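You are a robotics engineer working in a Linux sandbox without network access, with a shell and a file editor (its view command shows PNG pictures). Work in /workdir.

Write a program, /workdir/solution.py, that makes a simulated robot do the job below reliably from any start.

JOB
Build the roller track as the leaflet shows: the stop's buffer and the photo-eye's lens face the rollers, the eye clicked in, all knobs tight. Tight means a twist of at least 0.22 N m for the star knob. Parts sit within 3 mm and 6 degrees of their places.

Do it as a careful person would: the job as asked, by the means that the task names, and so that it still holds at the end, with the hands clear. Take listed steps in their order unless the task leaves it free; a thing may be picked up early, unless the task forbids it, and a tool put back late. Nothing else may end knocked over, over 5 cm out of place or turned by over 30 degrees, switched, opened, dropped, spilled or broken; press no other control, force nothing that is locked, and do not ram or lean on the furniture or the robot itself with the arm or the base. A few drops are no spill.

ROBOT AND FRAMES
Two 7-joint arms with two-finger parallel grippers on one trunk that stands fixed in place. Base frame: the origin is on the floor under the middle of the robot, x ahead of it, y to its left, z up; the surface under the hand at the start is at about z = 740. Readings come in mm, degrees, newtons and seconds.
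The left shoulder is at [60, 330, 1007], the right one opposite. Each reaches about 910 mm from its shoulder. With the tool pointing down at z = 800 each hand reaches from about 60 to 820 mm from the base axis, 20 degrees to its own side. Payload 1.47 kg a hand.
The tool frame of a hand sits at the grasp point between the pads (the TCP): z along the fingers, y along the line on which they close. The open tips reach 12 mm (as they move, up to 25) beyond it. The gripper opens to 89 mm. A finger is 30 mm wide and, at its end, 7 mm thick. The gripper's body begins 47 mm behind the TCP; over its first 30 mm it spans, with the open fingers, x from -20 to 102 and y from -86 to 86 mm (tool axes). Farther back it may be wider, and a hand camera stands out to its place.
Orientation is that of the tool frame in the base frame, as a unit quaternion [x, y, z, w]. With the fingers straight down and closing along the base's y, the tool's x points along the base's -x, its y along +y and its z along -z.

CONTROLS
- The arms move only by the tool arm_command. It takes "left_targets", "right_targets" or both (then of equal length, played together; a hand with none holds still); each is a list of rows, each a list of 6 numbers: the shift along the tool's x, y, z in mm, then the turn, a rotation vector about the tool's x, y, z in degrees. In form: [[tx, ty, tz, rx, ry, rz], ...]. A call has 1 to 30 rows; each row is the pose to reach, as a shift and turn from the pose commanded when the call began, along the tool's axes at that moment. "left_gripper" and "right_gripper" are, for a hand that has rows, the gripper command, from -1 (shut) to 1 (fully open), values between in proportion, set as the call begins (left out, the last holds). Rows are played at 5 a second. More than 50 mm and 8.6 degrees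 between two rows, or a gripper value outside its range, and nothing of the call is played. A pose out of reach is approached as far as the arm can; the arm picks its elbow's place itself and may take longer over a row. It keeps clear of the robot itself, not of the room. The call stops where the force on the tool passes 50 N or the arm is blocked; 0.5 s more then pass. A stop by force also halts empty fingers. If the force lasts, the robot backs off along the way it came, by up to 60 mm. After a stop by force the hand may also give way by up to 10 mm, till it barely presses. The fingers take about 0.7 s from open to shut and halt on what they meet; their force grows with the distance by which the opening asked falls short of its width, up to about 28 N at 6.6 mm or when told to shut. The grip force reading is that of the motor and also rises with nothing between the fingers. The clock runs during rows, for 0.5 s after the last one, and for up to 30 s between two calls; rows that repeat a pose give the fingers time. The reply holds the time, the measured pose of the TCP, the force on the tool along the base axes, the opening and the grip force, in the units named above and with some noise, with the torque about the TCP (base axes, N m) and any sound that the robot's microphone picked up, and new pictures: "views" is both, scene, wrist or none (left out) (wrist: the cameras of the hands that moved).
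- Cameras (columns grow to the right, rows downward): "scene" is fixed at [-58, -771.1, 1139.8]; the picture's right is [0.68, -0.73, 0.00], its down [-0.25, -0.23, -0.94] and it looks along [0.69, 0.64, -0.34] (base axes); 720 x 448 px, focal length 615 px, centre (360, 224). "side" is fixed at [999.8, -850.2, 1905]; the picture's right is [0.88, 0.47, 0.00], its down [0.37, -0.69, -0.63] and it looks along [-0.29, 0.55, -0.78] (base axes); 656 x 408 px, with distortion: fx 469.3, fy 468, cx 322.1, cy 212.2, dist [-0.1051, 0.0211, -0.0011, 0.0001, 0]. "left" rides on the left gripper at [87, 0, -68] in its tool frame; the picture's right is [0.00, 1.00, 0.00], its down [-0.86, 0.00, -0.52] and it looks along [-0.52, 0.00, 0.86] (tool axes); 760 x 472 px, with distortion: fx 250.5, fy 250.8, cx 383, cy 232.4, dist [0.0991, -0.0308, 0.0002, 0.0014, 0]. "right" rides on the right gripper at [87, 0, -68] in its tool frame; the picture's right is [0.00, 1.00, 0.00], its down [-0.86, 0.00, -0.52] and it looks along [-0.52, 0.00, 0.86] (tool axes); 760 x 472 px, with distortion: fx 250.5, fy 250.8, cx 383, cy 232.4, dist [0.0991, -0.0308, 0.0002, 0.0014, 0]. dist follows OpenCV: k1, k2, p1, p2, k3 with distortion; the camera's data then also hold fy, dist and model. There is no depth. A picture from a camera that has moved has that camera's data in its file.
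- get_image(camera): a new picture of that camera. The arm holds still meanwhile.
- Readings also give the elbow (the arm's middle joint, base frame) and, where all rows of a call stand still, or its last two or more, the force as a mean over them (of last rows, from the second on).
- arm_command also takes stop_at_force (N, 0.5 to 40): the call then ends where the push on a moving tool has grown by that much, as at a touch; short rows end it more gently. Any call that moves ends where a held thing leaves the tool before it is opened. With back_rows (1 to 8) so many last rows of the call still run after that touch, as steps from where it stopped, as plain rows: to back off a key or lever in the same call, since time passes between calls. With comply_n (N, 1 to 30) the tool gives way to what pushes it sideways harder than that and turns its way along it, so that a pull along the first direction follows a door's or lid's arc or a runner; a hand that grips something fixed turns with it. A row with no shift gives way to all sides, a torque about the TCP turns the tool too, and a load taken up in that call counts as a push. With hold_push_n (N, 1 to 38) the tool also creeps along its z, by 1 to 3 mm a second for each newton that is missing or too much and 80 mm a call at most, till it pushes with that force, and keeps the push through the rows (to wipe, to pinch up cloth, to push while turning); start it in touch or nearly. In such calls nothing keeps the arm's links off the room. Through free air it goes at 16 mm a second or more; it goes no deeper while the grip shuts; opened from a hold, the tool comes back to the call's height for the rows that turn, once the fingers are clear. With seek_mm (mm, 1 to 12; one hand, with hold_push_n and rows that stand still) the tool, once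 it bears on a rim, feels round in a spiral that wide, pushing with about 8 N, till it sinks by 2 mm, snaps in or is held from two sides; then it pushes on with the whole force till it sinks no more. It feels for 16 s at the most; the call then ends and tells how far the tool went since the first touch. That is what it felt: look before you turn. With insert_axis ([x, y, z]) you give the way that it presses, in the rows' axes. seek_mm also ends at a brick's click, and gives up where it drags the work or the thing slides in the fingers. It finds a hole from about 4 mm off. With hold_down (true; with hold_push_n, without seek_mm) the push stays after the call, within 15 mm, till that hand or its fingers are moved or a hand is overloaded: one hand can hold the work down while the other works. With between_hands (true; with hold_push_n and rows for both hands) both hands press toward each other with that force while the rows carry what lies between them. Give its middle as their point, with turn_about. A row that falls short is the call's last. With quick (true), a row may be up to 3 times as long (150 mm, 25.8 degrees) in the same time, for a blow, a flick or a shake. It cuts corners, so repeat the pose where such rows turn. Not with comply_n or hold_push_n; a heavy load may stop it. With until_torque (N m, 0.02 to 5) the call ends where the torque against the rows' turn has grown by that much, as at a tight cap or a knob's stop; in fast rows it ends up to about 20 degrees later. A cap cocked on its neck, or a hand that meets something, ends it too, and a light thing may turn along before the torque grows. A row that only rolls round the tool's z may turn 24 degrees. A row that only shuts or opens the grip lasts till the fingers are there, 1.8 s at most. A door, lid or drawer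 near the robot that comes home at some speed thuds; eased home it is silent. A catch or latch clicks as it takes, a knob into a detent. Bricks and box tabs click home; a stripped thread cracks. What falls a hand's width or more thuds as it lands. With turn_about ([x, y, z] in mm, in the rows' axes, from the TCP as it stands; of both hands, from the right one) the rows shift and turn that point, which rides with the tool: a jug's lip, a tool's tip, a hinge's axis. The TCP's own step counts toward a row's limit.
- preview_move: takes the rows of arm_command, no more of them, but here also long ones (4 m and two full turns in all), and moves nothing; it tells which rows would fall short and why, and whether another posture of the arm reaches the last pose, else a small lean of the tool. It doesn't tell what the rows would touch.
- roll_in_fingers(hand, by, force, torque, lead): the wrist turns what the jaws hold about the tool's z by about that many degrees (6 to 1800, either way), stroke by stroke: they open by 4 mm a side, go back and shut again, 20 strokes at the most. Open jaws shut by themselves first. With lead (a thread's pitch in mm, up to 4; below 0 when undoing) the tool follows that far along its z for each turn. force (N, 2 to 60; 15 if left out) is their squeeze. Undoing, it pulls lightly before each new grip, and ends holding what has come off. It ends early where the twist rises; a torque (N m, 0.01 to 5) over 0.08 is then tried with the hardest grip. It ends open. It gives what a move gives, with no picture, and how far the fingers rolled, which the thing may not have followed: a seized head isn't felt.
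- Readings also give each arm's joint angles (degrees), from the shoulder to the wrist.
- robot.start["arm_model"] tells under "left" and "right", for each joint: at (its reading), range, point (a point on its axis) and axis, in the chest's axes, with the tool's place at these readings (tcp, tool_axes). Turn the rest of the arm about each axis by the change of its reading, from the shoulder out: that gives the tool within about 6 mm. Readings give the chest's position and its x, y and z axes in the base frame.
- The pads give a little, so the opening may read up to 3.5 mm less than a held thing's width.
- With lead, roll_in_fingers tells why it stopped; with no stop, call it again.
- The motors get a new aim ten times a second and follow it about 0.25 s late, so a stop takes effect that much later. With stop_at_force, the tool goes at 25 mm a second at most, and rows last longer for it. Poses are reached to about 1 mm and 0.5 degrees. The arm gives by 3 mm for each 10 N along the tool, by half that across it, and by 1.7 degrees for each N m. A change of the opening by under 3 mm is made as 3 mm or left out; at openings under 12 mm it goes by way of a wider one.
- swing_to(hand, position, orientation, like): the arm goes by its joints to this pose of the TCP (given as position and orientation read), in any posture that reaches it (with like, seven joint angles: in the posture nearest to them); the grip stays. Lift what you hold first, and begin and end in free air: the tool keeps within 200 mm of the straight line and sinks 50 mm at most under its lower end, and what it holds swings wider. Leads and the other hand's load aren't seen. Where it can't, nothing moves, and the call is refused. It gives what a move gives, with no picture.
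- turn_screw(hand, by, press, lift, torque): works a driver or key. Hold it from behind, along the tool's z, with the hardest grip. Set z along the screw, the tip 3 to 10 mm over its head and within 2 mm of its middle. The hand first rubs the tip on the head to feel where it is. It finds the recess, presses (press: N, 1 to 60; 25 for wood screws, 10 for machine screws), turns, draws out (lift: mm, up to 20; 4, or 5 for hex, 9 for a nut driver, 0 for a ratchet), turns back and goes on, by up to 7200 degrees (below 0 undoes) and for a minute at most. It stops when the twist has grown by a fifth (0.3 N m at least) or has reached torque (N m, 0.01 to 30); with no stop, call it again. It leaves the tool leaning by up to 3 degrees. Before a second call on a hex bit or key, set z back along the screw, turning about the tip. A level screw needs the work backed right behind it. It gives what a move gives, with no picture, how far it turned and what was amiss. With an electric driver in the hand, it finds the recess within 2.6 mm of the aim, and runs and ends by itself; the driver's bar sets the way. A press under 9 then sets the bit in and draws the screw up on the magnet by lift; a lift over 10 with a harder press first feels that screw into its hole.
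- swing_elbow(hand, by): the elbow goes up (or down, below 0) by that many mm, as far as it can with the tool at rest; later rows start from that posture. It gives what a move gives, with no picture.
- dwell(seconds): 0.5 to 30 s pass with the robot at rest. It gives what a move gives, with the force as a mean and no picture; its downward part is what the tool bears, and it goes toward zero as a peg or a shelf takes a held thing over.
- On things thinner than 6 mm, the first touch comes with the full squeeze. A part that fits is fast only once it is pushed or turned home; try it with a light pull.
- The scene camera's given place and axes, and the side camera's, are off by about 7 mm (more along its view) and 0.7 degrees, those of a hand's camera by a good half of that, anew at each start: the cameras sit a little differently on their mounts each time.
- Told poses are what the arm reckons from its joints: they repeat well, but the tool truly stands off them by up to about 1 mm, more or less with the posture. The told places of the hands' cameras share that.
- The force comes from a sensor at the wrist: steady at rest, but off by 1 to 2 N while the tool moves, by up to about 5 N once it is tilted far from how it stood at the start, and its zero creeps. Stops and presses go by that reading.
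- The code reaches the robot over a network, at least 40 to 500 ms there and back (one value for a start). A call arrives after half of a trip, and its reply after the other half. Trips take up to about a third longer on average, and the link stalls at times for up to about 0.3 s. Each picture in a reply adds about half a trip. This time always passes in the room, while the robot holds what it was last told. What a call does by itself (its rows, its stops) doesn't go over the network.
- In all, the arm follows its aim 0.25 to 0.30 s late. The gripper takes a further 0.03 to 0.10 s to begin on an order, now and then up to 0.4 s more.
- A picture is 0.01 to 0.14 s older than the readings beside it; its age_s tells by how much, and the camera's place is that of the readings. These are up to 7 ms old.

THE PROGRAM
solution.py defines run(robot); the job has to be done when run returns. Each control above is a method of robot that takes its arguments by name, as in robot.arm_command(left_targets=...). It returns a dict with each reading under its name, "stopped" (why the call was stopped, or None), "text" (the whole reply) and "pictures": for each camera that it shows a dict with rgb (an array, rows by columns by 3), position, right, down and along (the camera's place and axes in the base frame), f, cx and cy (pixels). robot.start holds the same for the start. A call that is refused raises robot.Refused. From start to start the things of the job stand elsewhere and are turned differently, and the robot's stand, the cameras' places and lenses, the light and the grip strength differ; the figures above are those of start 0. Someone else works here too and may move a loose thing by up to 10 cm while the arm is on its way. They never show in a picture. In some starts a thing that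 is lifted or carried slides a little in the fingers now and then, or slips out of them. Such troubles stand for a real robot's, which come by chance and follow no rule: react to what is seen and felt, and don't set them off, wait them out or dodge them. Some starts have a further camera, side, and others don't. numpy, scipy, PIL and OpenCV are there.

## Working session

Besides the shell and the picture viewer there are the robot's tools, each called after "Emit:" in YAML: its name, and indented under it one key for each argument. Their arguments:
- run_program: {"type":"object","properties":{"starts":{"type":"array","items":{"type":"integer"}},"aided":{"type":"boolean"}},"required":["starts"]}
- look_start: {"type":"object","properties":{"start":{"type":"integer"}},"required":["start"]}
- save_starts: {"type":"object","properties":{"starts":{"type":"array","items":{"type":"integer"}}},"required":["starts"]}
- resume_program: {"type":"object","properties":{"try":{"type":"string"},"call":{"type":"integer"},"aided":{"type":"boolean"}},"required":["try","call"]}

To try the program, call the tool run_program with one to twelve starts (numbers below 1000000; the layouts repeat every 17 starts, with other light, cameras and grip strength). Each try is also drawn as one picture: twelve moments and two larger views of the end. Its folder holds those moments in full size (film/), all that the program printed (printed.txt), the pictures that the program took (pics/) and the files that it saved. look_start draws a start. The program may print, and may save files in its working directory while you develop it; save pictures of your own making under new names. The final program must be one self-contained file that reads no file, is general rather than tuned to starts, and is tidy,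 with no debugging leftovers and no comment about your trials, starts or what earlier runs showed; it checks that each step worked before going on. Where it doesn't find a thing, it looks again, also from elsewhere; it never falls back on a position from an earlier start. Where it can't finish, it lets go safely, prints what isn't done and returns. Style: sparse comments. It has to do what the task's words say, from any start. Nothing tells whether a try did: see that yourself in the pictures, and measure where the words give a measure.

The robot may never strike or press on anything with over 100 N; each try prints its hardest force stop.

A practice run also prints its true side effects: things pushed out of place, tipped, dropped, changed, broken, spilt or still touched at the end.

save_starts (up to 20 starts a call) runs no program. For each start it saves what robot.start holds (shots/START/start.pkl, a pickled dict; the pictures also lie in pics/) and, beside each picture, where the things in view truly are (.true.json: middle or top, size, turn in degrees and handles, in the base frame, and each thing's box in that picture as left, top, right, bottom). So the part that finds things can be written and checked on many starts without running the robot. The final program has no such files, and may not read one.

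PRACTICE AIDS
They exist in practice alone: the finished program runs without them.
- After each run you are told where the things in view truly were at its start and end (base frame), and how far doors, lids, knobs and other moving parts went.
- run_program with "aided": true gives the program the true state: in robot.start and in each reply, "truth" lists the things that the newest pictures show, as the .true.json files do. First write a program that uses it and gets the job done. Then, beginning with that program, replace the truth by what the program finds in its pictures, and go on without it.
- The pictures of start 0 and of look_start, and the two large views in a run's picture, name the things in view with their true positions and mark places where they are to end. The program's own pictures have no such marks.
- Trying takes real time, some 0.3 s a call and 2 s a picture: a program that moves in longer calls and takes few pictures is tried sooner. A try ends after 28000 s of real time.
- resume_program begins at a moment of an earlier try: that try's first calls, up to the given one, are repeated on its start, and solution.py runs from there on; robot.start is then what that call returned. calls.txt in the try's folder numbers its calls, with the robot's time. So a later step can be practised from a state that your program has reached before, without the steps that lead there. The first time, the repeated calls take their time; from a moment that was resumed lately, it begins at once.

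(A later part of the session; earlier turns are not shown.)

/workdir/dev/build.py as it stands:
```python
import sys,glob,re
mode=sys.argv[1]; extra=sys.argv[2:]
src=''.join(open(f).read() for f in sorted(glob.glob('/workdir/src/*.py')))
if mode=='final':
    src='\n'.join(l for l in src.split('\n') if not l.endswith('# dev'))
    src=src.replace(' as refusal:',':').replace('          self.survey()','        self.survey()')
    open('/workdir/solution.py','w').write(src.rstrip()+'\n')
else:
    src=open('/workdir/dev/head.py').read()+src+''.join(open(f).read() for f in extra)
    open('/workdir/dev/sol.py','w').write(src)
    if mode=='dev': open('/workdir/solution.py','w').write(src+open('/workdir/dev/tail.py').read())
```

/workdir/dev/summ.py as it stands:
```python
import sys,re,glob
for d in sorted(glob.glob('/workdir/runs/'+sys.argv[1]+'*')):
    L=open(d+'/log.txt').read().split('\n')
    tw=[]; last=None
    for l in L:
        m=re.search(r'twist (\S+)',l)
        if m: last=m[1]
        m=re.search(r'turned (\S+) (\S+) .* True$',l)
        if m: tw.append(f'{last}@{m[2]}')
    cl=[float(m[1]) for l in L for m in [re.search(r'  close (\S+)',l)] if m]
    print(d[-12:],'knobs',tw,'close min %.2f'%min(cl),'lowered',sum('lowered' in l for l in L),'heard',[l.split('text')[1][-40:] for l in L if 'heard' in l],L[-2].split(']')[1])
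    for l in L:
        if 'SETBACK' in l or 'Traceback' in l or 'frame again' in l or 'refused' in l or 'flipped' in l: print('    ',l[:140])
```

```bash
cd /workdir && python3 dev/build.py dev && diff -r src src_020 && echo same
```

```text
same
```

Emit:
run_program:
  starts: [176,177,178,179,180,181,183,184]

```text
start 176: the program ran to its end; ended at 1143 s after 586 calls; force stops 0; side effects: none; picture: runs/022_start176/film.png
truly, at the start (base frame, mm): track frame middle [621.0, 12.0, 802.0], turned -94.0 degrees; steel roller middle [591.0, 338.0, 770.0], turned -15.0 degrees; rubber roller middle [706.0, 306.0, 770.0], turned -15.0 degrees; steel roller middle [475.0, 370.0, 770.0], turned -15.0 degrees; steel roller middle [648.0, 322.0, 770.0], turned -15.0 degrees; steel roller middle [533.0, 354.0, 770.0], turned -15.0 degrees; end stop middle [409.0, -71.0, 773.0], turned -4.0 degrees; guide rail middle [566.0, -246.0, 749.0], turned 5.0 degrees; spacer middle [743.0, -400.0, 756.0], turned -146.0 degrees; spacer middle [659.0, -195.0, 756.0], turned -175.0 degrees; guide rail middle [567.0, -321.0, 749.0], turned -6.0 degrees; spacer middle [439.0, -437.0, 756.0], turned -178.0 degrees; spacer middle [397.0, -275.0, 756.0], turned -75.0 degrees; photo-eye middle [847.0, -272.0, 750.0], turned -74.0 degrees; star knob middle [691.0, -486.0, 755.0], turned -139.0 degrees; star knob middle [558.0, -414.0, 755.0], turned 133.0 degrees
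truly, at the end (base frame, mm): track frame middle [621.0, 12.0, 802.0], turned -93.0 degrees; steel roller middle [599.0, 34.0, 793.0], turned -93.0 degrees; rubber roller middle [603.0, 93.0, 793.0], turned -94.0 degrees; steel roller middle [592.0, -86.0, 793.0], turned -94.0 degrees; steel roller middle [606.0, 154.0, 793.0], turned -93.0 degrees; steel roller middle [596.0, -26.0, 793.0], turned -93.0 degrees; end stop middle [589.0, -135.0, 799.0], turned -93.0 degrees; guide rail middle [689.0, 29.0, 843.0], turned 87.0 degrees; spacer middle [694.0, 119.0, 818.0], turned -95.0 degrees; spacer middle [504.0, -50.0, 818.0], turned 92.0 degrees; guide rail middle [510.0, 40.0, 843.0], turned 86.0 degrees; spacer middle [683.0, -61.0, 818.0], turned -137.0 degrees; spacer middle [515.0, 129.0, 818.0], turned -94.0 degrees; photo-eye middle [718.0, -112.0, 813.0], turned -93.0 degrees; star knob middle [683.0, -62.0, 867.0], turned -124.0 degrees; star knob middle [515.0, 129.0, 867.0], turned 169.0 degrees

start 177: the program ran to its end; ended at 1205 s after 559 calls; force stops 0; side effects: none; picture: runs/022_start177/film.png
truly, at the start (base frame, mm): track frame middle [625.0, -21.0, 802.0], turned -88.0 degrees; steel roller middle [561.0, 337.0, 770.0], turned 5.0 degrees; rubber roller middle [681.0, 347.0, 770.0], turned 5.0 degrees; steel roller middle [442.0, 327.0, 770.0], turned 5.0 degrees; steel roller middle [772.0, 344.0, 759.0], turned -5.0 degrees; steel roller middle [502.0, 332.0, 770.0], turned 5.0 degrees; end stop middle [434.0, 74.0, 773.0], turned 11.0 degrees; guide rail middle [557.0, -257.0, 749.0], turned 0.0 degrees; spacer middle [408.0, -397.0, 756.0], turned -73.0 degrees; spacer middle [558.0, -396.0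, 756.0], turned 45.0 degrees; guide rail middle [570.0, -299.0, 749.0], turned 0.0 degrees; spacer middle [590.0, -558.0, 756.0], turned -54.0 degrees; spacer middle [759.0, -295.0, 756.0], turned -127.0 degrees; photo-eye middle [835.0, -204.0, 750.0], turned -68.0 degrees; star knob middle [466.0, -390.0, 755.0], turned 115.0 degrees; star knob middle [458.0, -461.0, 755.0], turned -143.0 degrees
truly, at the end (base frame, mm): track frame middle [625.0, -21.0, 802.0], turned -88.0 degrees; steel roller middle [605.0, -122.0, 793.0], turned 92.0 degrees; rubber roller middle [599.0, 58.0, 793.0], turned 92.0 degrees; steel roller middle [598.0, 117.0, 793.0], turned 92.0 degrees; steel roller middle [604.0, -63.0, 793.0], turned -88.0 degrees; steel roller middle [602.0, -2.0, 793.0], turned 92.0 degrees; end stop middle [607.0, -171.0, 799.0], turned -88.0 degrees; guide rail middle [691.0, 1.0, 843.0], turned 92.0 degrees; spacer middle [509.0, 85.0, 818.0], turned -25.0 degrees; spacer middle [514.0, -95.0, 818.0], turned 106.0 degrees; guide rail middle [512.0, -5.0, 843.0], turned 92.0 degrees; spacer middle [694.0, -90.0, 818.0], turned 23.0 degrees; spacer middle [689.0, 90.0, 818.0], turned -110.0 degrees; photo-eye middle [733.0, -136.0, 813.0], turned -88.0 degrees; star knob middle [514.0, -95.0, 867.0], turned 138.0 degrees; star knob middle [508.0, 85.0, 867.0], turned -104.0 degrees

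start 178: the program ran to its end; ended at 1605 s after 807 calls; force stops 0; side effects: none; picture: runs/022_start178/film.png
truly, at the start (base frame, mm): track frame middle [582.0, -11.0, 802.0], turned -89.0 degrees; steel roller middle [513.0, 328.0, 770.0], turned -7.0 degrees; rubber roller middle [720.0, 304.0, 762.0], turned -100.0 degrees; steel roller middle [394.0, 343.0, 770.0], turned -7.0 degrees; steel roller middle [573.0, 321.0, 770.0], turned -7.0 degrees; steel roller middle [454.0, 336.0, 770.0], turned -7.0 degrees; end stop middle [396.0, 15.0, 773.0], turned 165.0 degrees; guide rail middle [565.0, -236.0, 749.0], turned -4.0 degrees; spacer middle [369.0, -113.0, 756.0], turned -101.0 degrees; spacer middle [559.0, -429.0, 756.0], turned 131.0 degrees; guide rail middle [609.0, -348.0, 749.0], turned -175.0 degrees; spacer middle [407.0, -551.0, 756.0], turned -129.0 degrees; spacer middle [646.0, -427.0, 756.0], turned 150.0 degrees; photo-eye middle [502.0, -483.0, 750.0], turned 7.0 degrees; star knob middle [599.0, -519.0, 755.0], turned -41.0 degrees; star knob middle [431.0, -322.0, 755.0], turned 140.0 degrees
truly, at the end (base frame, mm): track frame middle [582.0, -11.0, 802.0], turned -89.0 degrees; steel roller middle [557.0, 8.0, 793.0], turned 91.0 degrees; rubber roller middle [556.0, 68.0, 793.0], turned -89.0 degrees; steel roller middle [559.0, -51.0, 793.0], turned -89.0 degrees; steel roller middle [560.0, -112.0, 793.0], turned -89.0 degrees; steel roller middle [557.0, 128.0, 793.0], turned -89.0 degrees; end stop middle [560.0, -161.0, 799.0], turned -89.0 degrees; guide rail middle [469.0, 8.0, 843.0], turned 91.0 degrees; spacer middle [648.0, 100.0, 818.0], turned -44.0 degrees; spacer middle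 [467.0, 98.0, 818.0], turned 146.0 degrees; guide rail middle [648.0, 11.0, 843.0], turned -89.0 degrees; spacer middle [650.0, -80.0, 818.0], turned -114.0 degrees; spacer middle [470.0, -83.0, 818.0], turned 166.0 degrees; photo-eye middle [688.0, -128.0, 813.0], turned -89.0 degrees; star knob middle [469.0, -82.0, 867.0], turned -16.0 degrees; star knob middle [647.0, 100.0, 867.0], turned 171.0 degrees
1 the steel roller slipped out
5 the guide rail slipped out
13 the frame was not where it had been
13 the star knob does not go in
13 the star knob does not go in

start 179: the program ran to its end; ended at 1126 s after 565 calls; force stops 0; side effects: none; picture: runs/022_start179/film.png
truly, at the start (base frame, mm): track frame middle [524.0, 120.0, 802.0], turned -89.0 degrees; steel roller middle [471.0, 473.0, 770.0], turned 1.0 degrees; rubber roller middle [668.0, 516.0, 759.0], turned 160.0 degrees; steel roller middle [351.0, 472.0, 770.0], turned 1.0 degrees; steel roller middle [531.0, 474.0, 770.0], turned 1.0 degrees; steel roller middle [411.0, 473.0, 770.0], turned 1.0 degrees; end stop middle [330.0, 198.0, 773.0], turned 15.0 degrees; guide rail middle [453.0, -127.0, 749.0], turned 8.0 degrees; spacer middle [383.0, -271.0, 756.0], turned -165.0 degrees; spacer middle [547.0, -403.0, 756.0], turned -113.0 degrees; guide rail middle [462.0, -210.0, 749.0], turned -9.0 degrees; spacer middle [732.0, -406.0, 756.0], turned -148.0 degrees; spacer middle [327.0, -322.0, 756.0], turned 19.0 degrees; photo-eye middle [576.0, -285.0, 750.0], turned -8.0 degrees; star knob middle [404.0, -332.0, 755.0], turned -158.0 degrees; star knob middle [472.0, -316.0, 755.0], turned 101.0 degrees
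truly, at the end (base frame, mm): track frame middle [524.0, 120.0, 802.0], turned -89.0 degrees; steel roller middle [502.0, 79.0, 793.0], turned -89.0 degrees; rubber roller middle [499.0, 199.0, 793.0], turned 91.0 degrees; steel roller middle [498.0, 260.0, 793.0], turned -89.0 degrees; steel roller middle [502.0, 19.0, 793.0], turned -89.0 degrees; steel roller middle [499.0, 139.0, 793.0], turned -89.0 degrees; end stop middle [503.0, -29.0, 799.0], turned -89.0 degrees; guide rail middle [410.0, 139.0, 843.0], turned 91.0 degrees; spacer middle [592.0, 52.0, 818.0], turned -133.0 degrees; spacer middle [408.0, 228.0, 818.0], turned -99.0 degrees; guide rail middle [590.0, 141.0, 843.0], turned -89.0 degrees; spacer middle [588.0, 232.0, 818.0], turned -102.0 degrees; spacer middle [412.0, 48.0, 818.0], turned 50.0 degrees; photo-eye middle [630.0, 4.0, 813.0], turned -89.0 degrees; star knob middle [411.0, 48.0, 867.0], turned -150.0 degrees; star knob middle [408.0, 228.0, 867.0], turned 137.0 degrees
12 the guide rail slipped out

start 180: the program ran to its end; ended at 1229 s after 577 calls; force stops 0; side effects: none; picture: runs/022_start180/film.png
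truly, at the start (base frame, mm): track frame middle [547.0, -73.0, 802.0], turned -95.0 degrees; steel roller middle [417.0, 227.0, 759.0], turned -3.0 degrees; rubber roller middle [727.0, 280.0, 770.0], turned -8.0 degrees; steel roller middle [489.0, 314.0, 770.0], turned -8.0 degrees; steel roller middle [667.0, 288.0, 770.0], turned -8.0 degrees; steel roller middle [548.0, 306.0, 770.0], turned -8.0 degrees; end stop middle [379.0, -50.0, 773.0], turned 0.0 degrees; guide rail middle [499.0, -284.0, 749.0], turned 1.0 degrees; spacer middle [339.0, -129.0, 756.0], turned 111.0 degrees; spacer middle [472.0, -571.0, 756.0], turned 128.0 degrees; guide rail middle [513.0, -346.0, 749.0], turned 3.0 degrees; spacer middle [775.0, -387.0, 756.0], turned 91.0 degrees; spacer middle [401.0, -590.0, 756.0], turned -135.0 degrees; photo-eye middle [492.0, -465.0, 750.0], turned -66.0 degrees; star knob middle [628.0, -560.0, 755.0], turned -110.0 degrees; star knob middle [605.0, -450.0, 755.0], turned 108.0 degrees
truly, at the end (base frame, mm): track frame middle [546.0, -73.0, 802.0], turned -95.0 degrees; steel roller middle [536.0, 68.0, 793.0], turned 85.0 degrees; rubber roller middle [530.0, 8.0, 793.0], turned -95.0 degrees; steel roller middle [520.0, -111.0, 793.0], turned -95.0 degrees; steel roller middle [514.0, -170.0, 793.0], turned -95.0 degrees; steel roller middle [525.0, -51.0, 793.0], turned -95.0 degrees; end stop middle [510.0, -219.0, 799.0], turned -95.0 degrees; guide rail middle [436.0, -42.0, 843.0], turned 85.0 degrees; spacer middle [623.0, 30.0, 818.0], turned 120.0 degrees; spacer middle [607.0, -148.0, 818.0], turned 154.0 degrees; guide rail middle [614.0, -58.0, 843.0], turned 85.0 degrees; spacer middle [428.0, -132.0, 818.0],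 turned 132.0 degrees; spacer middle [444.0, 47.0, 818.0], turned -95.0 degrees; photo-eye middle [640.0, -200.0, 813.0], turned -95.0 degrees; star knob middle [606.0, -149.0, 867.0], turned -93.0 degrees; star knob middle [623.0, 30.0, 867.0], turned 140.0 degrees
4 the steel roller was not where it had been

start 181: the program ran to its end; ended at 1501 s after 636 calls; force stops 0; side effects: none; picture: runs/022_start181/film.png
truly, at the start (base frame, mm): track frame middle [609.0, 79.0, 802.0], turned -91.0 degrees; steel roller middle [555.0, 385.0, 770.0], turned 4.0 degrees; rubber roller middle [806.0, 440.0, 759.0], turned 165.0 degrees; steel roller middle [436.0, 377.0, 770.0], turned 4.0 degrees; steel roller middle [615.0, 389.0, 770.0], turned 4.0 degrees; steel roller middle [496.0, 381.0, 770.0], turned 4.0 degrees; end stop middle [453.0, 120.0, 773.0], turned 179.0 degrees; guide rail middle [534.0, -166.0, 749.0], turned 176.0 degrees; spacer middle [634.0, -412.0, 756.0], turned -161.0 degrees; spacer middle [456.0, -371.0, 756.0], turned -98.0 degrees; guide rail middle [570.0, -249.0, 749.0], turned 0.0 degrees; spacer middle [843.0, -233.0, 756.0], turned 141.0 degrees; spacer middle [411.0, -300.0, 756.0], turned -102.0 degrees; photo-eye middle [720.0, -145.0, 750.0], turned 86.0 degrees; star knob middle [731.0, -427.0, 755.0], turned -1.0 degrees; star knob middle [572.0, -325.0, 755.0], turned 80.0 degrees
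truly, at the end (base frame, mm): track frame middle [609.0, 79.0, 802.0], turned -91.0 degrees; steel roller middle [585.0, 40.0, 793.0], turned -91.0 degrees; rubber roller middle [587.0, 159.0, 793.0], turned -91.0 degrees; steel roller middle [589.0, 219.0, 793.0], turned -91.0 degrees; steel roller middle [584.0, -21.0, 793.0], turned -91.0 degrees; steel roller middle [587.0, 100.0, 793.0], turned 89.0 degrees; end stop middle [583.0, -70.0, 799.0], turned -91.0 degrees; guide rail middle [675.0, 98.0, 843.0], turned 89.0 degrees; spacer middle [674.0, 8.0, 818.0], turned -108.0 degrees; spacer middle [498.0, 192.0, 818.0], turned -86.0 degrees; guide rail middle [497.0, 102.0, 843.0], turned 89.0 degrees; spacer middle [678.0, 188.0, 818.0], turned -161.0 degrees; spacer middle [494.0, 12.0, 818.0], turned -104.0 degrees; photo-eye middle [711.0, -41.0, 813.0], turned -91.0 degrees; star knob middle [678.0, 187.0, 867.0], turned 36.0 degrees; star knob middle [498.0, 191.0, 867.0], turned 103.0 degrees
5 the end stop is not held as it should be
12 the guide rail slipped out

start 183: the program ran to its end; ended at 1235 s after 576 calls; force stops 0; side effects: none; picture: runs/022_start183/film.png
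truly, at the start (base frame, mm): track frame middle [640.0, 131.0, 802.0], turned -91.0 degrees; steel roller middle [561.0, 455.0, 770.0], turned -4.0 degrees; rubber roller middle [761.0, 381.0, 762.0], turned 76.0 degrees; steel roller middle [441.0, 463.0, 770.0], turned -4.0 degrees; steel roller middle [621.0, 451.0, 770.0], turned -4.0 degrees; steel roller middle [809.0, 488.0, 759.0], turned 150.0 degrees; end stop middle [427.0, 142.0, 773.0], turned 3.0 degrees; guide rail middle [631.0, -86.0, 749.0], turned 3.0 degrees; spacer middle [678.0, -249.0, 756.0], turned -76.0 degrees; spacer middle [608.0, -385.0, 756.0], turned -96.0 degrees; guide rail middle [570.0, -174.0, 749.0], turned -15.0 degrees; spacer middle [405.0, -228.0, 756.0], turned 124.0 degrees; spacer middle [780.0, -190.0, 756.0], turned -61.0 degrees; photo-eye middle [686.0, -440.0, 750.0], turned 46.0 degrees; star knob middle [430.0, -49.0, 755.0], turned 74.0 degrees; star knob middle [735.0, -261.0, 755.0], turned 166.0 degrees
truly, at the end (base frame, mm): track frame middle [640.0, 131.0, 802.0], turned -91.0 degrees; steel roller middle [618.0, 152.0, 793.0], turned -91.0 degrees; rubber roller middle [617.0, 212.0, 793.0], turned 89.0 degrees; steel roller middle [615.0, 32.0, 793.0], turned -91.0 degrees; steel roller middle [620.0, 271.0, 793.0], turned -91.0 degrees; steel roller middle [616.0, 92.0, 793.0], turned 89.0 degrees; end stop middle [615.0, -17.0, 799.0], turned -91.0 degrees; guide rail middle [528.0, 154.0, 843.0], turned 89.0 degrees; spacer middle [529.0, 244.0, 818.0], turned -78.0 degrees; spacer middle [526.0, 63.0, 818.0], turned -82.0 degrees; guide rail middle [707.0, 151.0, 843.0], turned -91.0 degrees; spacer middle [709.0, 241.0, 818.0], turned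 -148.0 degrees; spacer middle [705.0, 60.0, 818.0], turned -77.0 degrees; photo-eye middle [742.0, 12.0, 813.0], turned -91.0 degrees; star knob middle [708.0, 240.0, 867.0], turned 97.0 degrees; star knob middle [705.0, 60.0, 867.0], turned 172.0 degrees
5 the fingers met something

start 184: the program ran to its end; ended at 564 s after 175 calls; force stops 0; side effects: none; picture: runs/022_start184/film.png
truly, at the start (base frame, mm): track frame middle [664.0, 112.0, 802.0], turned -85.0 degrees; steel roller middle [650.0, 471.0, 770.0], turned 22.0 degrees; rubber roller middle [761.0, 516.0, 770.0], turned 22.0 degrees; steel roller middle [538.0, 425.0, 770.0], turned 22.0 degrees; steel roller middle [705.0, 493.0, 770.0], turned 22.0 degrees; steel roller middle [594.0, 448.0, 770.0], turned 22.0 degrees; end stop middle [469.0, 96.0, 773.0], turned 2.0 degrees; guide rail middle [689.0, -123.0, 749.0], turned 5.0 degrees; spacer middle [473.0, -77.0, 756.0], turned 69.0 degrees; spacer middle [469.0, -380.0, 756.0], turned -30.0 degrees; guide rail middle [660.0, -198.0, 749.0], turned -2.0 degrees; spacer middle [607.0, -245.0, 756.0], turned -174.0 degrees; spacer middle [899.0, -346.0, 756.0], turned 18.0 degrees; photo-eye middle [905.0, -188.0, 750.0], turned 147.0 degrees; star knob middle [457.0, -239.0, 755.0], turned -172.0 degrees; star knob middle [602.0, -378.0, 755.0], turned -15.0 degrees
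truly, at the end (base frame, mm): track frame middle [664.0, 112.0, 802.0], turned -85.0 degrees; steel roller middle [650.0, 471.0, 770.0], turned 22.0 degrees; rubber roller middle [761.0, 516.0, 770.0], turned 22.0 degrees; steel roller middle [651.0, 10.0, 793.0], turned 95.0 degrees; steel roller middle [645.0, 70.0, 793.0], turned 95.0 degrees; steel roller middle [616.0, 457.0, 780.0], turned 22.0 degrees; end stop middle [469.0, 96.0, 773.0], turned 2.0 degrees; guide rail middle [689.0, -123.0, 749.0], turned 5.0 degrees; spacer middle [473.0, -77.0, 756.0], turned 69.0 degrees; spacer middle [469.0, -380.0, 756.0], turned -30.0 degrees; guide rail middle [660.0, -198.0, 749.0], turned -2.0 degrees; spacer middle [607.0, -245.0, 756.0], turned -174.0 degrees; spacer middle [899.0, -346.0, 756.0], turned 18.0 degrees; photo-eye middle [905.0, -188.0, 750.0], turned 147.0 degrees; star knob middle [457.0, -239.0, 755.0], turned -172.0 degrees; star knob middle [602.0, -378.0, 755.0], turned -15.0 degrees
1 the steel roller slipped out
2 the steel roller cannot be gripped
2 the steel roller cannot be gripped
2 the steel roller cannot be gripped
2 the steel roller cannot be gripped
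2 the steel roller cannot be gripped
2 the steel roller cannot be gripped
2 the steel roller cannot be gripped
2 the steel roller cannot be gripped
2 the steel roller cannot be gripped
2 the steel roller cannot be gripped
Stopped, as the steel roller cannot be gripped. Not done: steel roller, rubber roller, steel roller, end stop, photo-eye, spacer, spacer, spacer, spacer, guide rail, guide rail, star knob, star knob, star knob, star knob
```

```bash
cd /workdir && python3 dev/summ.py 022; dev/lv 022_start184 33 110 | cut -c1-220 | head -120
```

```text
022_start176 knobs ['0.32@111.62', '0.36@111.61', '0.30@111.63', '0.40@111.61'] close min 0.00 lowered 24 heard [' heard: snap']  end cpu 67.65 rss 282
022_start177 knobs ['0.51@111.61', '0.46@111.62', '0.39@111.62', '0.31@111.62'] close min 0.63 lowered 20 heard [' heard: snap']  end cpu 64.07 rss 282
022_start178 knobs ['0.34@111.61', '0.64@111.59', '0.42@111.62', '0.43@111.62'] close min 0.54 lowered 53 heard [' heard: thud', ' heard: snap']  end cpu 84.83 rss 280
     [58 155] SETBACK the steel roller slipped out
     [153 344] SETBACK the guide rail slipped out
     [333 721] frame again 0.82 [ 0.1   0.11 -0.04] [ 0.01 -0.01 -0.02]
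     [333 721] SETBACK the frame was not where it had been
     [430 874] SETBACK the star knob does not go in
     [528 1028] SETBACK the star knob does not go in
022_start179 knobs ['0.33@111.60', '0.54@111.62', '0.56@111.61', '0.34@111.62'] close min 0.60 lowered 22 heard [' heard: snap', ' heard: thud']  end cpu 65.00 rss 281
     [248 517] SETBACK the guide rail slipped out
022_start180 knobs ['0.35@111.61', '0.44@111.62', '0.43@111.62', '0.47@111.62'] close min 0.70 lowered 19 heard [' heard: snap']  end cpu 67.44 rss 282
     [109 265] SETBACK the steel roller was not where it had been
022_start181 knobs ['0.38@111.62', '0.32@111.59', '0.37@111.61', '0.38@111.60'] close min 0.60 lowered 23 heard [' heard: snap']  end cpu 94.59 rss 281
     [124 321] SETBACK the end stop is not held as it should be
     [182 468]   elbow flipped right [ -88.   74.   72.  124.   37.  -12. -118.]
     [294 722] SETBACK the guide rail slipped out
022_start183 knobs ['0.35@111.62', '0.36@111.62', '0.58@111.59', '0.48@111.61'] close min 0.62 lowered 18 heard [' heard: snap']  end cpu 66.72 rss 282
     [120 284] SETBACK the fingers met something
     [506 1090]   elbow flipped left [ 57.  10. -70. 119.  11.  58.  -3.]
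022_start184 knobs [] close min 0.82 lowered 2 heard []  end cpu 214.31 rss 282
     [58 159] SETBACK the steel roller slipped out
     [89 242] SETBACK the steel roller cannot be gripped
     [97 277] SETBACK the steel roller cannot be gripped
     [105 305] SETBACK the steel roller cannot be gripped
     [113 335] SETBACK the steel roller cannot be gripped
     [121 363] SETBACK the steel roller cannot be gripped
     [129 399] SETBACK the steel roller cannot be gripped
     [138 436] SETBACK the steel roller cannot be gripped
     [149 468] SETBACK the steel roller cannot be gripped
     [160 509] SETBACK the steel roller cannot be gripped
     [163 534]   elbow flipped left [-70.   7.  71. 122.  18.  47. -74.]
     [171 552] SETBACK the steel roller cannot be gripped
33 calibrated [ 3.28 0.22 4.58 -0.27 -0.24 -0.22 -0.64 5.67 -2.18 -0.46 0.32 -0.1 ] [0.34 0.3 0.14]
33 calibrated [ 3.28 0.21 4.59 -0.27 -0.24 -0.22 -0.65 5.68 -2.14 -0.46 0.32 -0.1 ] [0.34 0.3 0.14]
33 frame 0.83 [640.36 109.75 739.99] -84.71
33 have track frame [663.07 111.85 805.9 ] -84.71
33 have leaflet [972.05 209.82 873.08] -0.71
33 have roller rack [650.1 470.92 758.28] 22.02
33 have rubber roller [761.07 515.31 770.56] 21.96
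33 have steel roller [594.42 448.08 770.68] 22.06
33 have steel roller [538.7 425.68 770.8 ] 22.14
33 have steel roller [705.43 493.06 770.39] 22.03
33 have steel roller [649.85 470.47 770.74] 21.99
33 have end stop [468.97 96.73 773.01] 1.90
33 have guide rail [ 659.44 -198.24 749.46] 178.39
33 have guide rail [ 688.54 -122.57 749.18] 5.36
33 have photo-eye [ 904.57 -188.31 750.06] -51.48
33 have star knob [ 745.05 -297.13 754.87] -0.00
33 have star knob [ 601.79 -377.31 754.9 ] -0.00
33 have star knob [ 458.1 -239.21 754.8 ] -0.00
33 have star knob [ 842.38 -404.41 754.86] 0.00
33 have spacer [ 898.5 -345.69 756. ] -0.00
33 have spacer [ 468.51 -380.16 756.13] 0.00
33 have spacer [472.97 -76.82 756.01] -0.00
33 have spacer [ 607.07 -245.16 756.1 ] -0.00
33 move steel roller [100. 0. 53.3] left cost 9.78 from [538.7 425.68 770.8 ] to [649.58 10.18 793.29] lean 8.00
36 seen steel roller 0.88 [-0.19 0.02 -0. ] [ 0. -0. -0.23]
39 close 0.82 [-0.24 0.12 -0.05] [-0.01 -0. -0.01]
40 gripped 37.60 [ 0.34 -0.01 -0.18] [ 0.38 0.1 -0.07]
43 load 0.77 [-0.26 -0.07 0.13] [ 0. 0.09 -0.03]
45 load 0.79 [-0.02 -0.01 0.06] [ 0.02 -0.1 -0.13]
47 lowered (0, 0, 0) left 0.75 of 24 [0.42 0.74 0.75] [ 0.2 -0.1 -1.6] [0.02 0. 0. ]
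50 verify steel roller 0.89 [ 1.1 -0.21 0.11] [ 0.14 -0. -0.4 ]
50 move steel roller [40. 0. 53.3] left cost 11.75 from [594.42 448.08 770.68] to [644.2 69.68 793.3 ] lean 12.78
52 seen steel roller 0.79 [-0.38 0.25 -0. ] [-0. -0. -0.14]
55 close 0.85 [-0.49 -0.22 -0.05] [-0.01 -0. 0.01]
56 gripped 37.20 [-0.82 -0.41 0. ] [ 0.25 -0.29 0.18]
58 stop left stopped in row 6 (left hand): the held thing left the tool; the commanded pose is now the measured one [585.4 447.7 949. ] [ 0.5 -0.4 0. 
58 SETBACK the steel roller slipped out
67 inspected steel roller [705.39 492.99 770.43] [-0.04 -0.07 0.04]
67 inspected steel roller [616.34 456.88 780.02] [-33.51 -13.58 9.28]
67 search steel roller [647.27 469.49 771.37] [-1. -0. 22.] None 0.76
67 move steel roller [40. 0. 53.3] left cost 11.84 from [705.39 492.99 770.43] to [644.2 69.68 793.3 ] lean 12.78
69 seen steel roller 0.86 [0.04 0.24 0.01] [ 0.01 0. -0.08]
72 close 0.82 [-0.15 0.07 0.03] [0.01 0. 0.01]
73 gripped 37.20 [-0.12 -0.03 -0.31] [-0.15 0.2 0.16]
76 load 0.80 [-0.06 -0.01 0.14] [ 0.01 -0.29 -0.04]
78 load 0.82 [-0.2 0.06 0.45] [ 0.01 0.12 -0.08]
80 lowered (0, 0, 0) left 0.79 of 24 [-0.1 0.88 0.79] [ 0. 0.1 -1.2] [ 0. -0.03 0. ]
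83 verify steel roller 0.80 [ 0.86 -0.1 0.38] [ 0.16 -0. 0.17]
83 move steel roller [-20. 0. 53.3] left cost inf from [616.34 456.88 780.02] to [638.62 129.77 793.3 ] lean 17.96
89 inspected rubber roller [761.06 516.03 770.59] [-0.01 0.72 0.04]
89 inspected steel roller [649.38 470.39 771.36] [ 2.12 0.9 -0.01]
89 search steel roller [616.39 456.89 779.84] [-0. -0. 22.] None 0.76
89 SETBACK the steel roller cannot be gripped
91 move steel roller [-20. 0. 53.3] left cost inf from [649.38 470.39 771.36] to [638.62 129.77 793.3 ] lean 17.96
97 inspected rubber roller [761.19 515.78 770.7 ] [ 0.13 -0.26 0.11]
97 inspected steel roller [616.38 456.96 779.88] [-0.01 0.07 0.04]
97 search steel roller [649.77 470.69 770.33] [-0. -0. 22.] None 0.77
97 SETBACK the steel roller cannot be gripped
99 move steel roller [-20. 0. 53.3] left cost inf from [616.38 456.96 779.88] to [638.62 129.77 793.3 ] lean 17.96
105 inspected rubber roller [761.03 515.96 770.74] [-0.16 0.18 0.04]
105 inspected steel roller [649.71 470.45 770.35] [-0.06 -0.24 0.02]
105 search steel roller [616.24 456.85 780.17] [-0. -0. 22.] None 0.80
105 SETBACK the steel roller cannot be gripped
107 move steel roller [-20. 0. 53.3] left cost inf from [649.71 470.45 770.35] to [638.62 129.77 793.3 ] lean 17.96
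```

View /workdir/runs/022_start184/film.png

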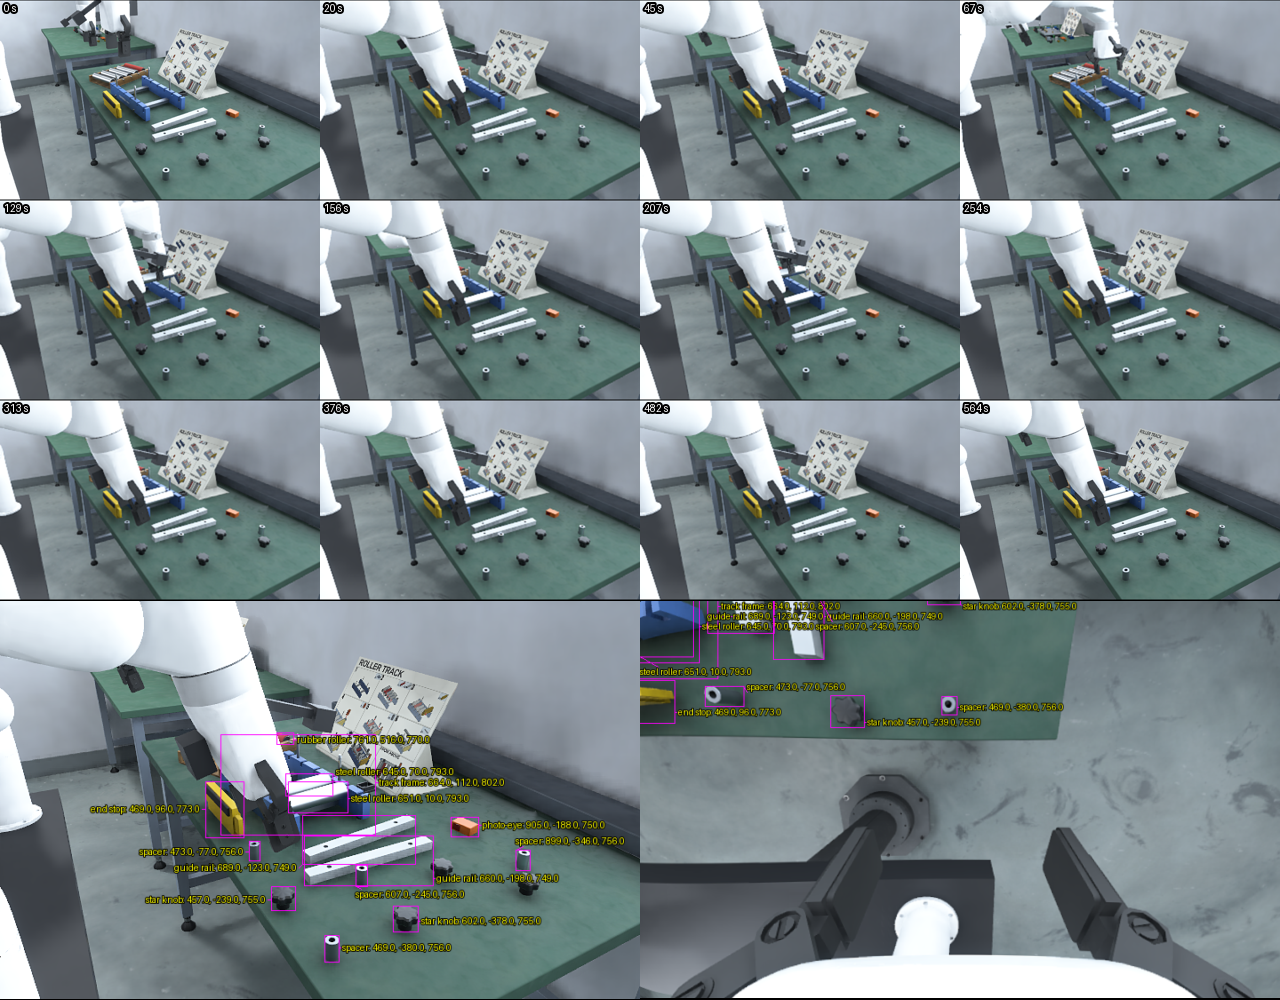

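```bash
cd /workdir && ls runs/022_start184/pics | tr '\n' ' '; cat dev/at.py; cat dev/head.py; cat dev/tail.py; cat dev/mis.py
```

```text
000_left.json 000_left.png 000_right.json 000_right.png 000_scene.json 000_scene.png 000_side.json 000_side.png 002_left.json 002_left.png 005_right.json 005_right.png 007_left.json 007_left.png 010_left.json 010_left.png 012_left.json 012_left.png 015_left.json 015_left.png 019_left.json 019_left.png 022_left.json 022_left.png 024_left.json 024_left.png 028_right.json 028_right.png 030_right.json 030_right.png 033_right.json 033_right.png 036_right.json 036_right.png 039_right.json 039_right.png 042_right.json 042_right.png 044_right.json 044_right.png 048_left.json 048_left.png 052_left.json 052_left.png 057_left.json 057_left.png 059_left.json 059_left.png 065_left.json 065_left.png 068_left.json 068_left.png 071_left.json 071_left.png 081_left.json 081_left.png 083_left.json 083_left.png 085_left.json 085_left.png 089_left.json 089_left.png 092_left.json 092_left.png 097_left.json 097_left.png 099_left.json 099_left.png 105_left.json 105_left.png 108_left.json 108_left.png 110_left.json 110_left.png 112_left.json 112_left.png 118_left.json 118_left.png 120_left.json 120_left.png 122_left.json 122_left.png 127_left.json 127_left.png 130_left.json 130_left.png 132_left.json 132_left.png 137_left.json 137_left.png 140_left.json 140_left.png 142_left.json 142_left.png 147_left.json 147_left.png 149_left.json 149_left.png 151_left.json 151_left.png 156_left.json 156_left.png 158_left.json 158_left.png 161_left.json 161_left.png 166_left.json 166_left.png 168_left.json 168_left.png 171_left.json 171_left.png 177_left.json 177_left.png 180_left.json 180_left.png 183_left.json 183_left.png 189_left.json 189_left.png 192_left.json 192_left.png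 196_left.json 196_left.png 204_left.json 204_left.png 206_left.json 206_left.png 208_left.json 208_left.png """views with the program's state at given look calls"""
from off import *
def job_at(run, ns):
    run='/workdir/runs/'+run
    R=load(run,rgb=False); S={n:s for n,t,s in states(run) if t=='look'}; out=[]
    class Rb: start=R[0][3]
    for n in ns:
        j=Job(Rb); restore(j,S[n]); r=R[n][3]; cam=list(r['pictures'])[0]; p=r['pictures'][cam]
        p['rgb']=np.ascontiguousarray(cv2.imread(p['file'])[...,::-1])
        a=[a for a in j.arms if a.name==cam][0]; a.read(r); v=View(a,p); v.place()
        if a.load: a.load.pose=a.pose@a.held
        out.append((j,a,v))
    return out
def looks(run): return [n for n,t,s in states('/workdir/runs/'+run) if t=='look']
if __name__=='__main__':
    import sys
    L=looks(sys.argv[1]); ns=[min(L,key=lambda k:abs(k-int(n))) for n in sys.argv[2:]]; print(ns)
    mont([draw(v,[b for b in j.bodies if b.kind not in (LEAFLET,RACK)],1,j.bodies) for j,a,v in job_at(sys.argv[1],ns)])
import numpy as np
np.set_printoptions(precision=2, suppress=True, linewidth=220)
LOG = []
def log(*a):
    s = ' '.join(f'{x:.2f}' if isinstance(x, (float, np.floating)) else str(x) for x in a)
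    for f in LOG: f(s)
JOB = []
def state_of(j):
    return dict(bodies=[(b.kind.name, b.pose, b.seat, b.oriented, b.step) for b in j.bodies], outline=j.bench, step=getattr(j, 'step', None), working=j.working and j.working.name,
                arms=[{k: (j.bodies.index(v) if k == 'load' and v in j.bodies else None if k == 'load' else v) for k, v in vars(a).items() if k not in ('robot', 'reply')} for a in j.arms])
def restore(j, st):
    KN = {k.name: k for k in (FRAME, RACK, LEAFLET) + PARTS}
    j.bodies = []
    for n, P, seat, o, *k in st['bodies']:
        b = Body(KN[n], P); b.seat, b.oriented, b.step = seat, o, (k or [None])[0]; j.bodies.append(b)
    j.step = st['step'] or 0
    j.frame = j.bodies[0] if j.bodies else None; j.bench = st["outline"] if st["outline"] is None or st["outline"].shape[1] == 3 else np.c_[st["outline"], np.full(len(st["outline"]), 740.)]
    for a, d in zip(j.arms, st['arms']):
        vars(a).update(d); a.load = None if d['load'] is None else j.bodies[d['load']]
    j.working = {a.name: a for a in j.arms}.get(st['working'])
def snapshot(tag):
    import pickle
    if JOB and hasattr(JOB[0].arms[0].robot, 'n'):
        with open('state.pkl', 'ab') as f: pickle.dump((JOB[0].arms[0].robot.n, tag, state_of(JOB[0])), f)
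def states(run):
    import pickle
    out = []
    with open(run + '/state.pkl', 'rb') as f:
        while True:
            try: out.append(pickle.load(f))
            except Exception: return out
def resume(j):
    import os
    if j.arms[0].robot.start.get('time', 0) < 1: return None
    here = np.array(j.arms[0].robot.start['left_position'] + j.arms[0].robot.start['right_position'])
    for line in open('/workdir/dev/resume.txt'):
        run, n = line.split()
        st = [s for k, t, s in states('/workdir/runs/' + run) if k == int(n) and t == 'step'][0]
        if np.abs(np.r_[st['arms'][0]['pose'][:3, 3], st['arms'][1]['pose'][:3, 3]] - here).max() < 3:
            restore(j, st); return st['step']


def mischief(job, arm): pass


import pickle as _pk, time as _tm, traceback as _tb
class _Rec:
    def __init__(s, robot):
        s.r = robot; s.Refused = robot.Refused; s.start = dict(_pk.load(open('/workdir/shots/0/start.pkl', 'rb')), **robot.start); s.n = 0; s.t = robot.start.get('time', 0)
        s.f = open('rec.pkl', 'wb'); s.dump('start', {}, robot.start)
    def dump(s, name, kw, r):
        if isinstance(r, dict):
            r = dict(r); r['pictures'] = {k: dict(v, rgb=cv2.imencode('.png', v['rgb'])[1] if name == 'start' and 0 else None) for k, v in (r.get('pictures') or {}).items()}
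        _pk.dump((s.n, name, kw, r), s.f); s.f.flush()
    def __getattr__(s, name):
        def call(**kw):
            s.n += 1
            try: r = getattr(s.r, name)(**kw)
            except s.Refused as e:
                s.dump(name, kw, str(e)); raise
            s.t = r.get('time', s.t); s.dump(name, kw, r); return r
        return call
_run = run
def run(robot):
    cv2.setNumThreads(1)
    rec = _Rec(robot); f = open('log.txt', 'w')
    LOG[:] = [lambda s: (f.write(f'[{rec.n} {rec.t:.0f}] {s}\n'), f.flush())]
    try: _run(rec)
    except Exception:
        log(_tb.format_exc()); print(_tb.format_exc()[-700:])
    log('end cpu', _tm.process_time(), 'rss', __import__('resource').getrusage(0).ru_maxrss // 1000)


DROPPED = set()
def mischief(job, arm):
    kind = arm.load.kind
    seed = int(abs(job.frame.pose[0, 3] * 100 + job.frame.pose[1, 3] * 10)) + job.step
    rng = np.random.default_rng(seed)
    if job.step in DROPPED or job.step not in (1, 3, 5, 6, 7, 9, 11, 12, 13, 14, 15, 16) or STEPS[job.step][0] is not kind:
        return
    DROPPED.add(job.step)
    h = rng.uniform(50, 100)
    goal = arm.in_reach(raised(arm.aim, h))
    arm.move(goal)
    if kind in (STEEL, RUBBER):
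        tilt = turn(Z * rng.uniform(-8, 8)) 
    elif kind.length.any():
        tilt = turn(arm.load.pose[:3, :3] @ kind.length * rng.uniform(-35, 35))
    else:
        a = rng.uniform(0, 6.28); tilt = turn(np.array([np.cos(a), np.sin(a), 0]) * rng.uniform(15, 35))
    there = about(goal[:3, 3], tilt) @ goal
    if np.isfinite(arm.strain(there)) and job.relief(arm.load).gaps(there[None], arm.hull())[0, 2] > 4:
        arm.move(there)
    log("MISCHIEF", kind.name, h, rotvec_of(arm.pose @ inv(goal)))
    arm.grip(min(arm.load_width + 24, FULL_OPEN), 4)
    arm.move(goal)
    arm.grip(0, 3)


def _no_tighten(self, knob):
    pass
Job.tighten = _no_tighten


def _build(self):
    self.survey()
    while self.step < len(STEPS):
        snapshot("step")
        for attempt in range(7):
            try:
                if attempt:
                    self.recover()
                self.do_step()
                break
            except Setback as setback:
                log("SETBACK", setback); print(self.step, setback)
        else:
            print("GAVE UP", self.step); log("GAVE UP", self.step)
            with suppress(Setback):
                self.recover()
        self.step += 1
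Job.build = _build
```

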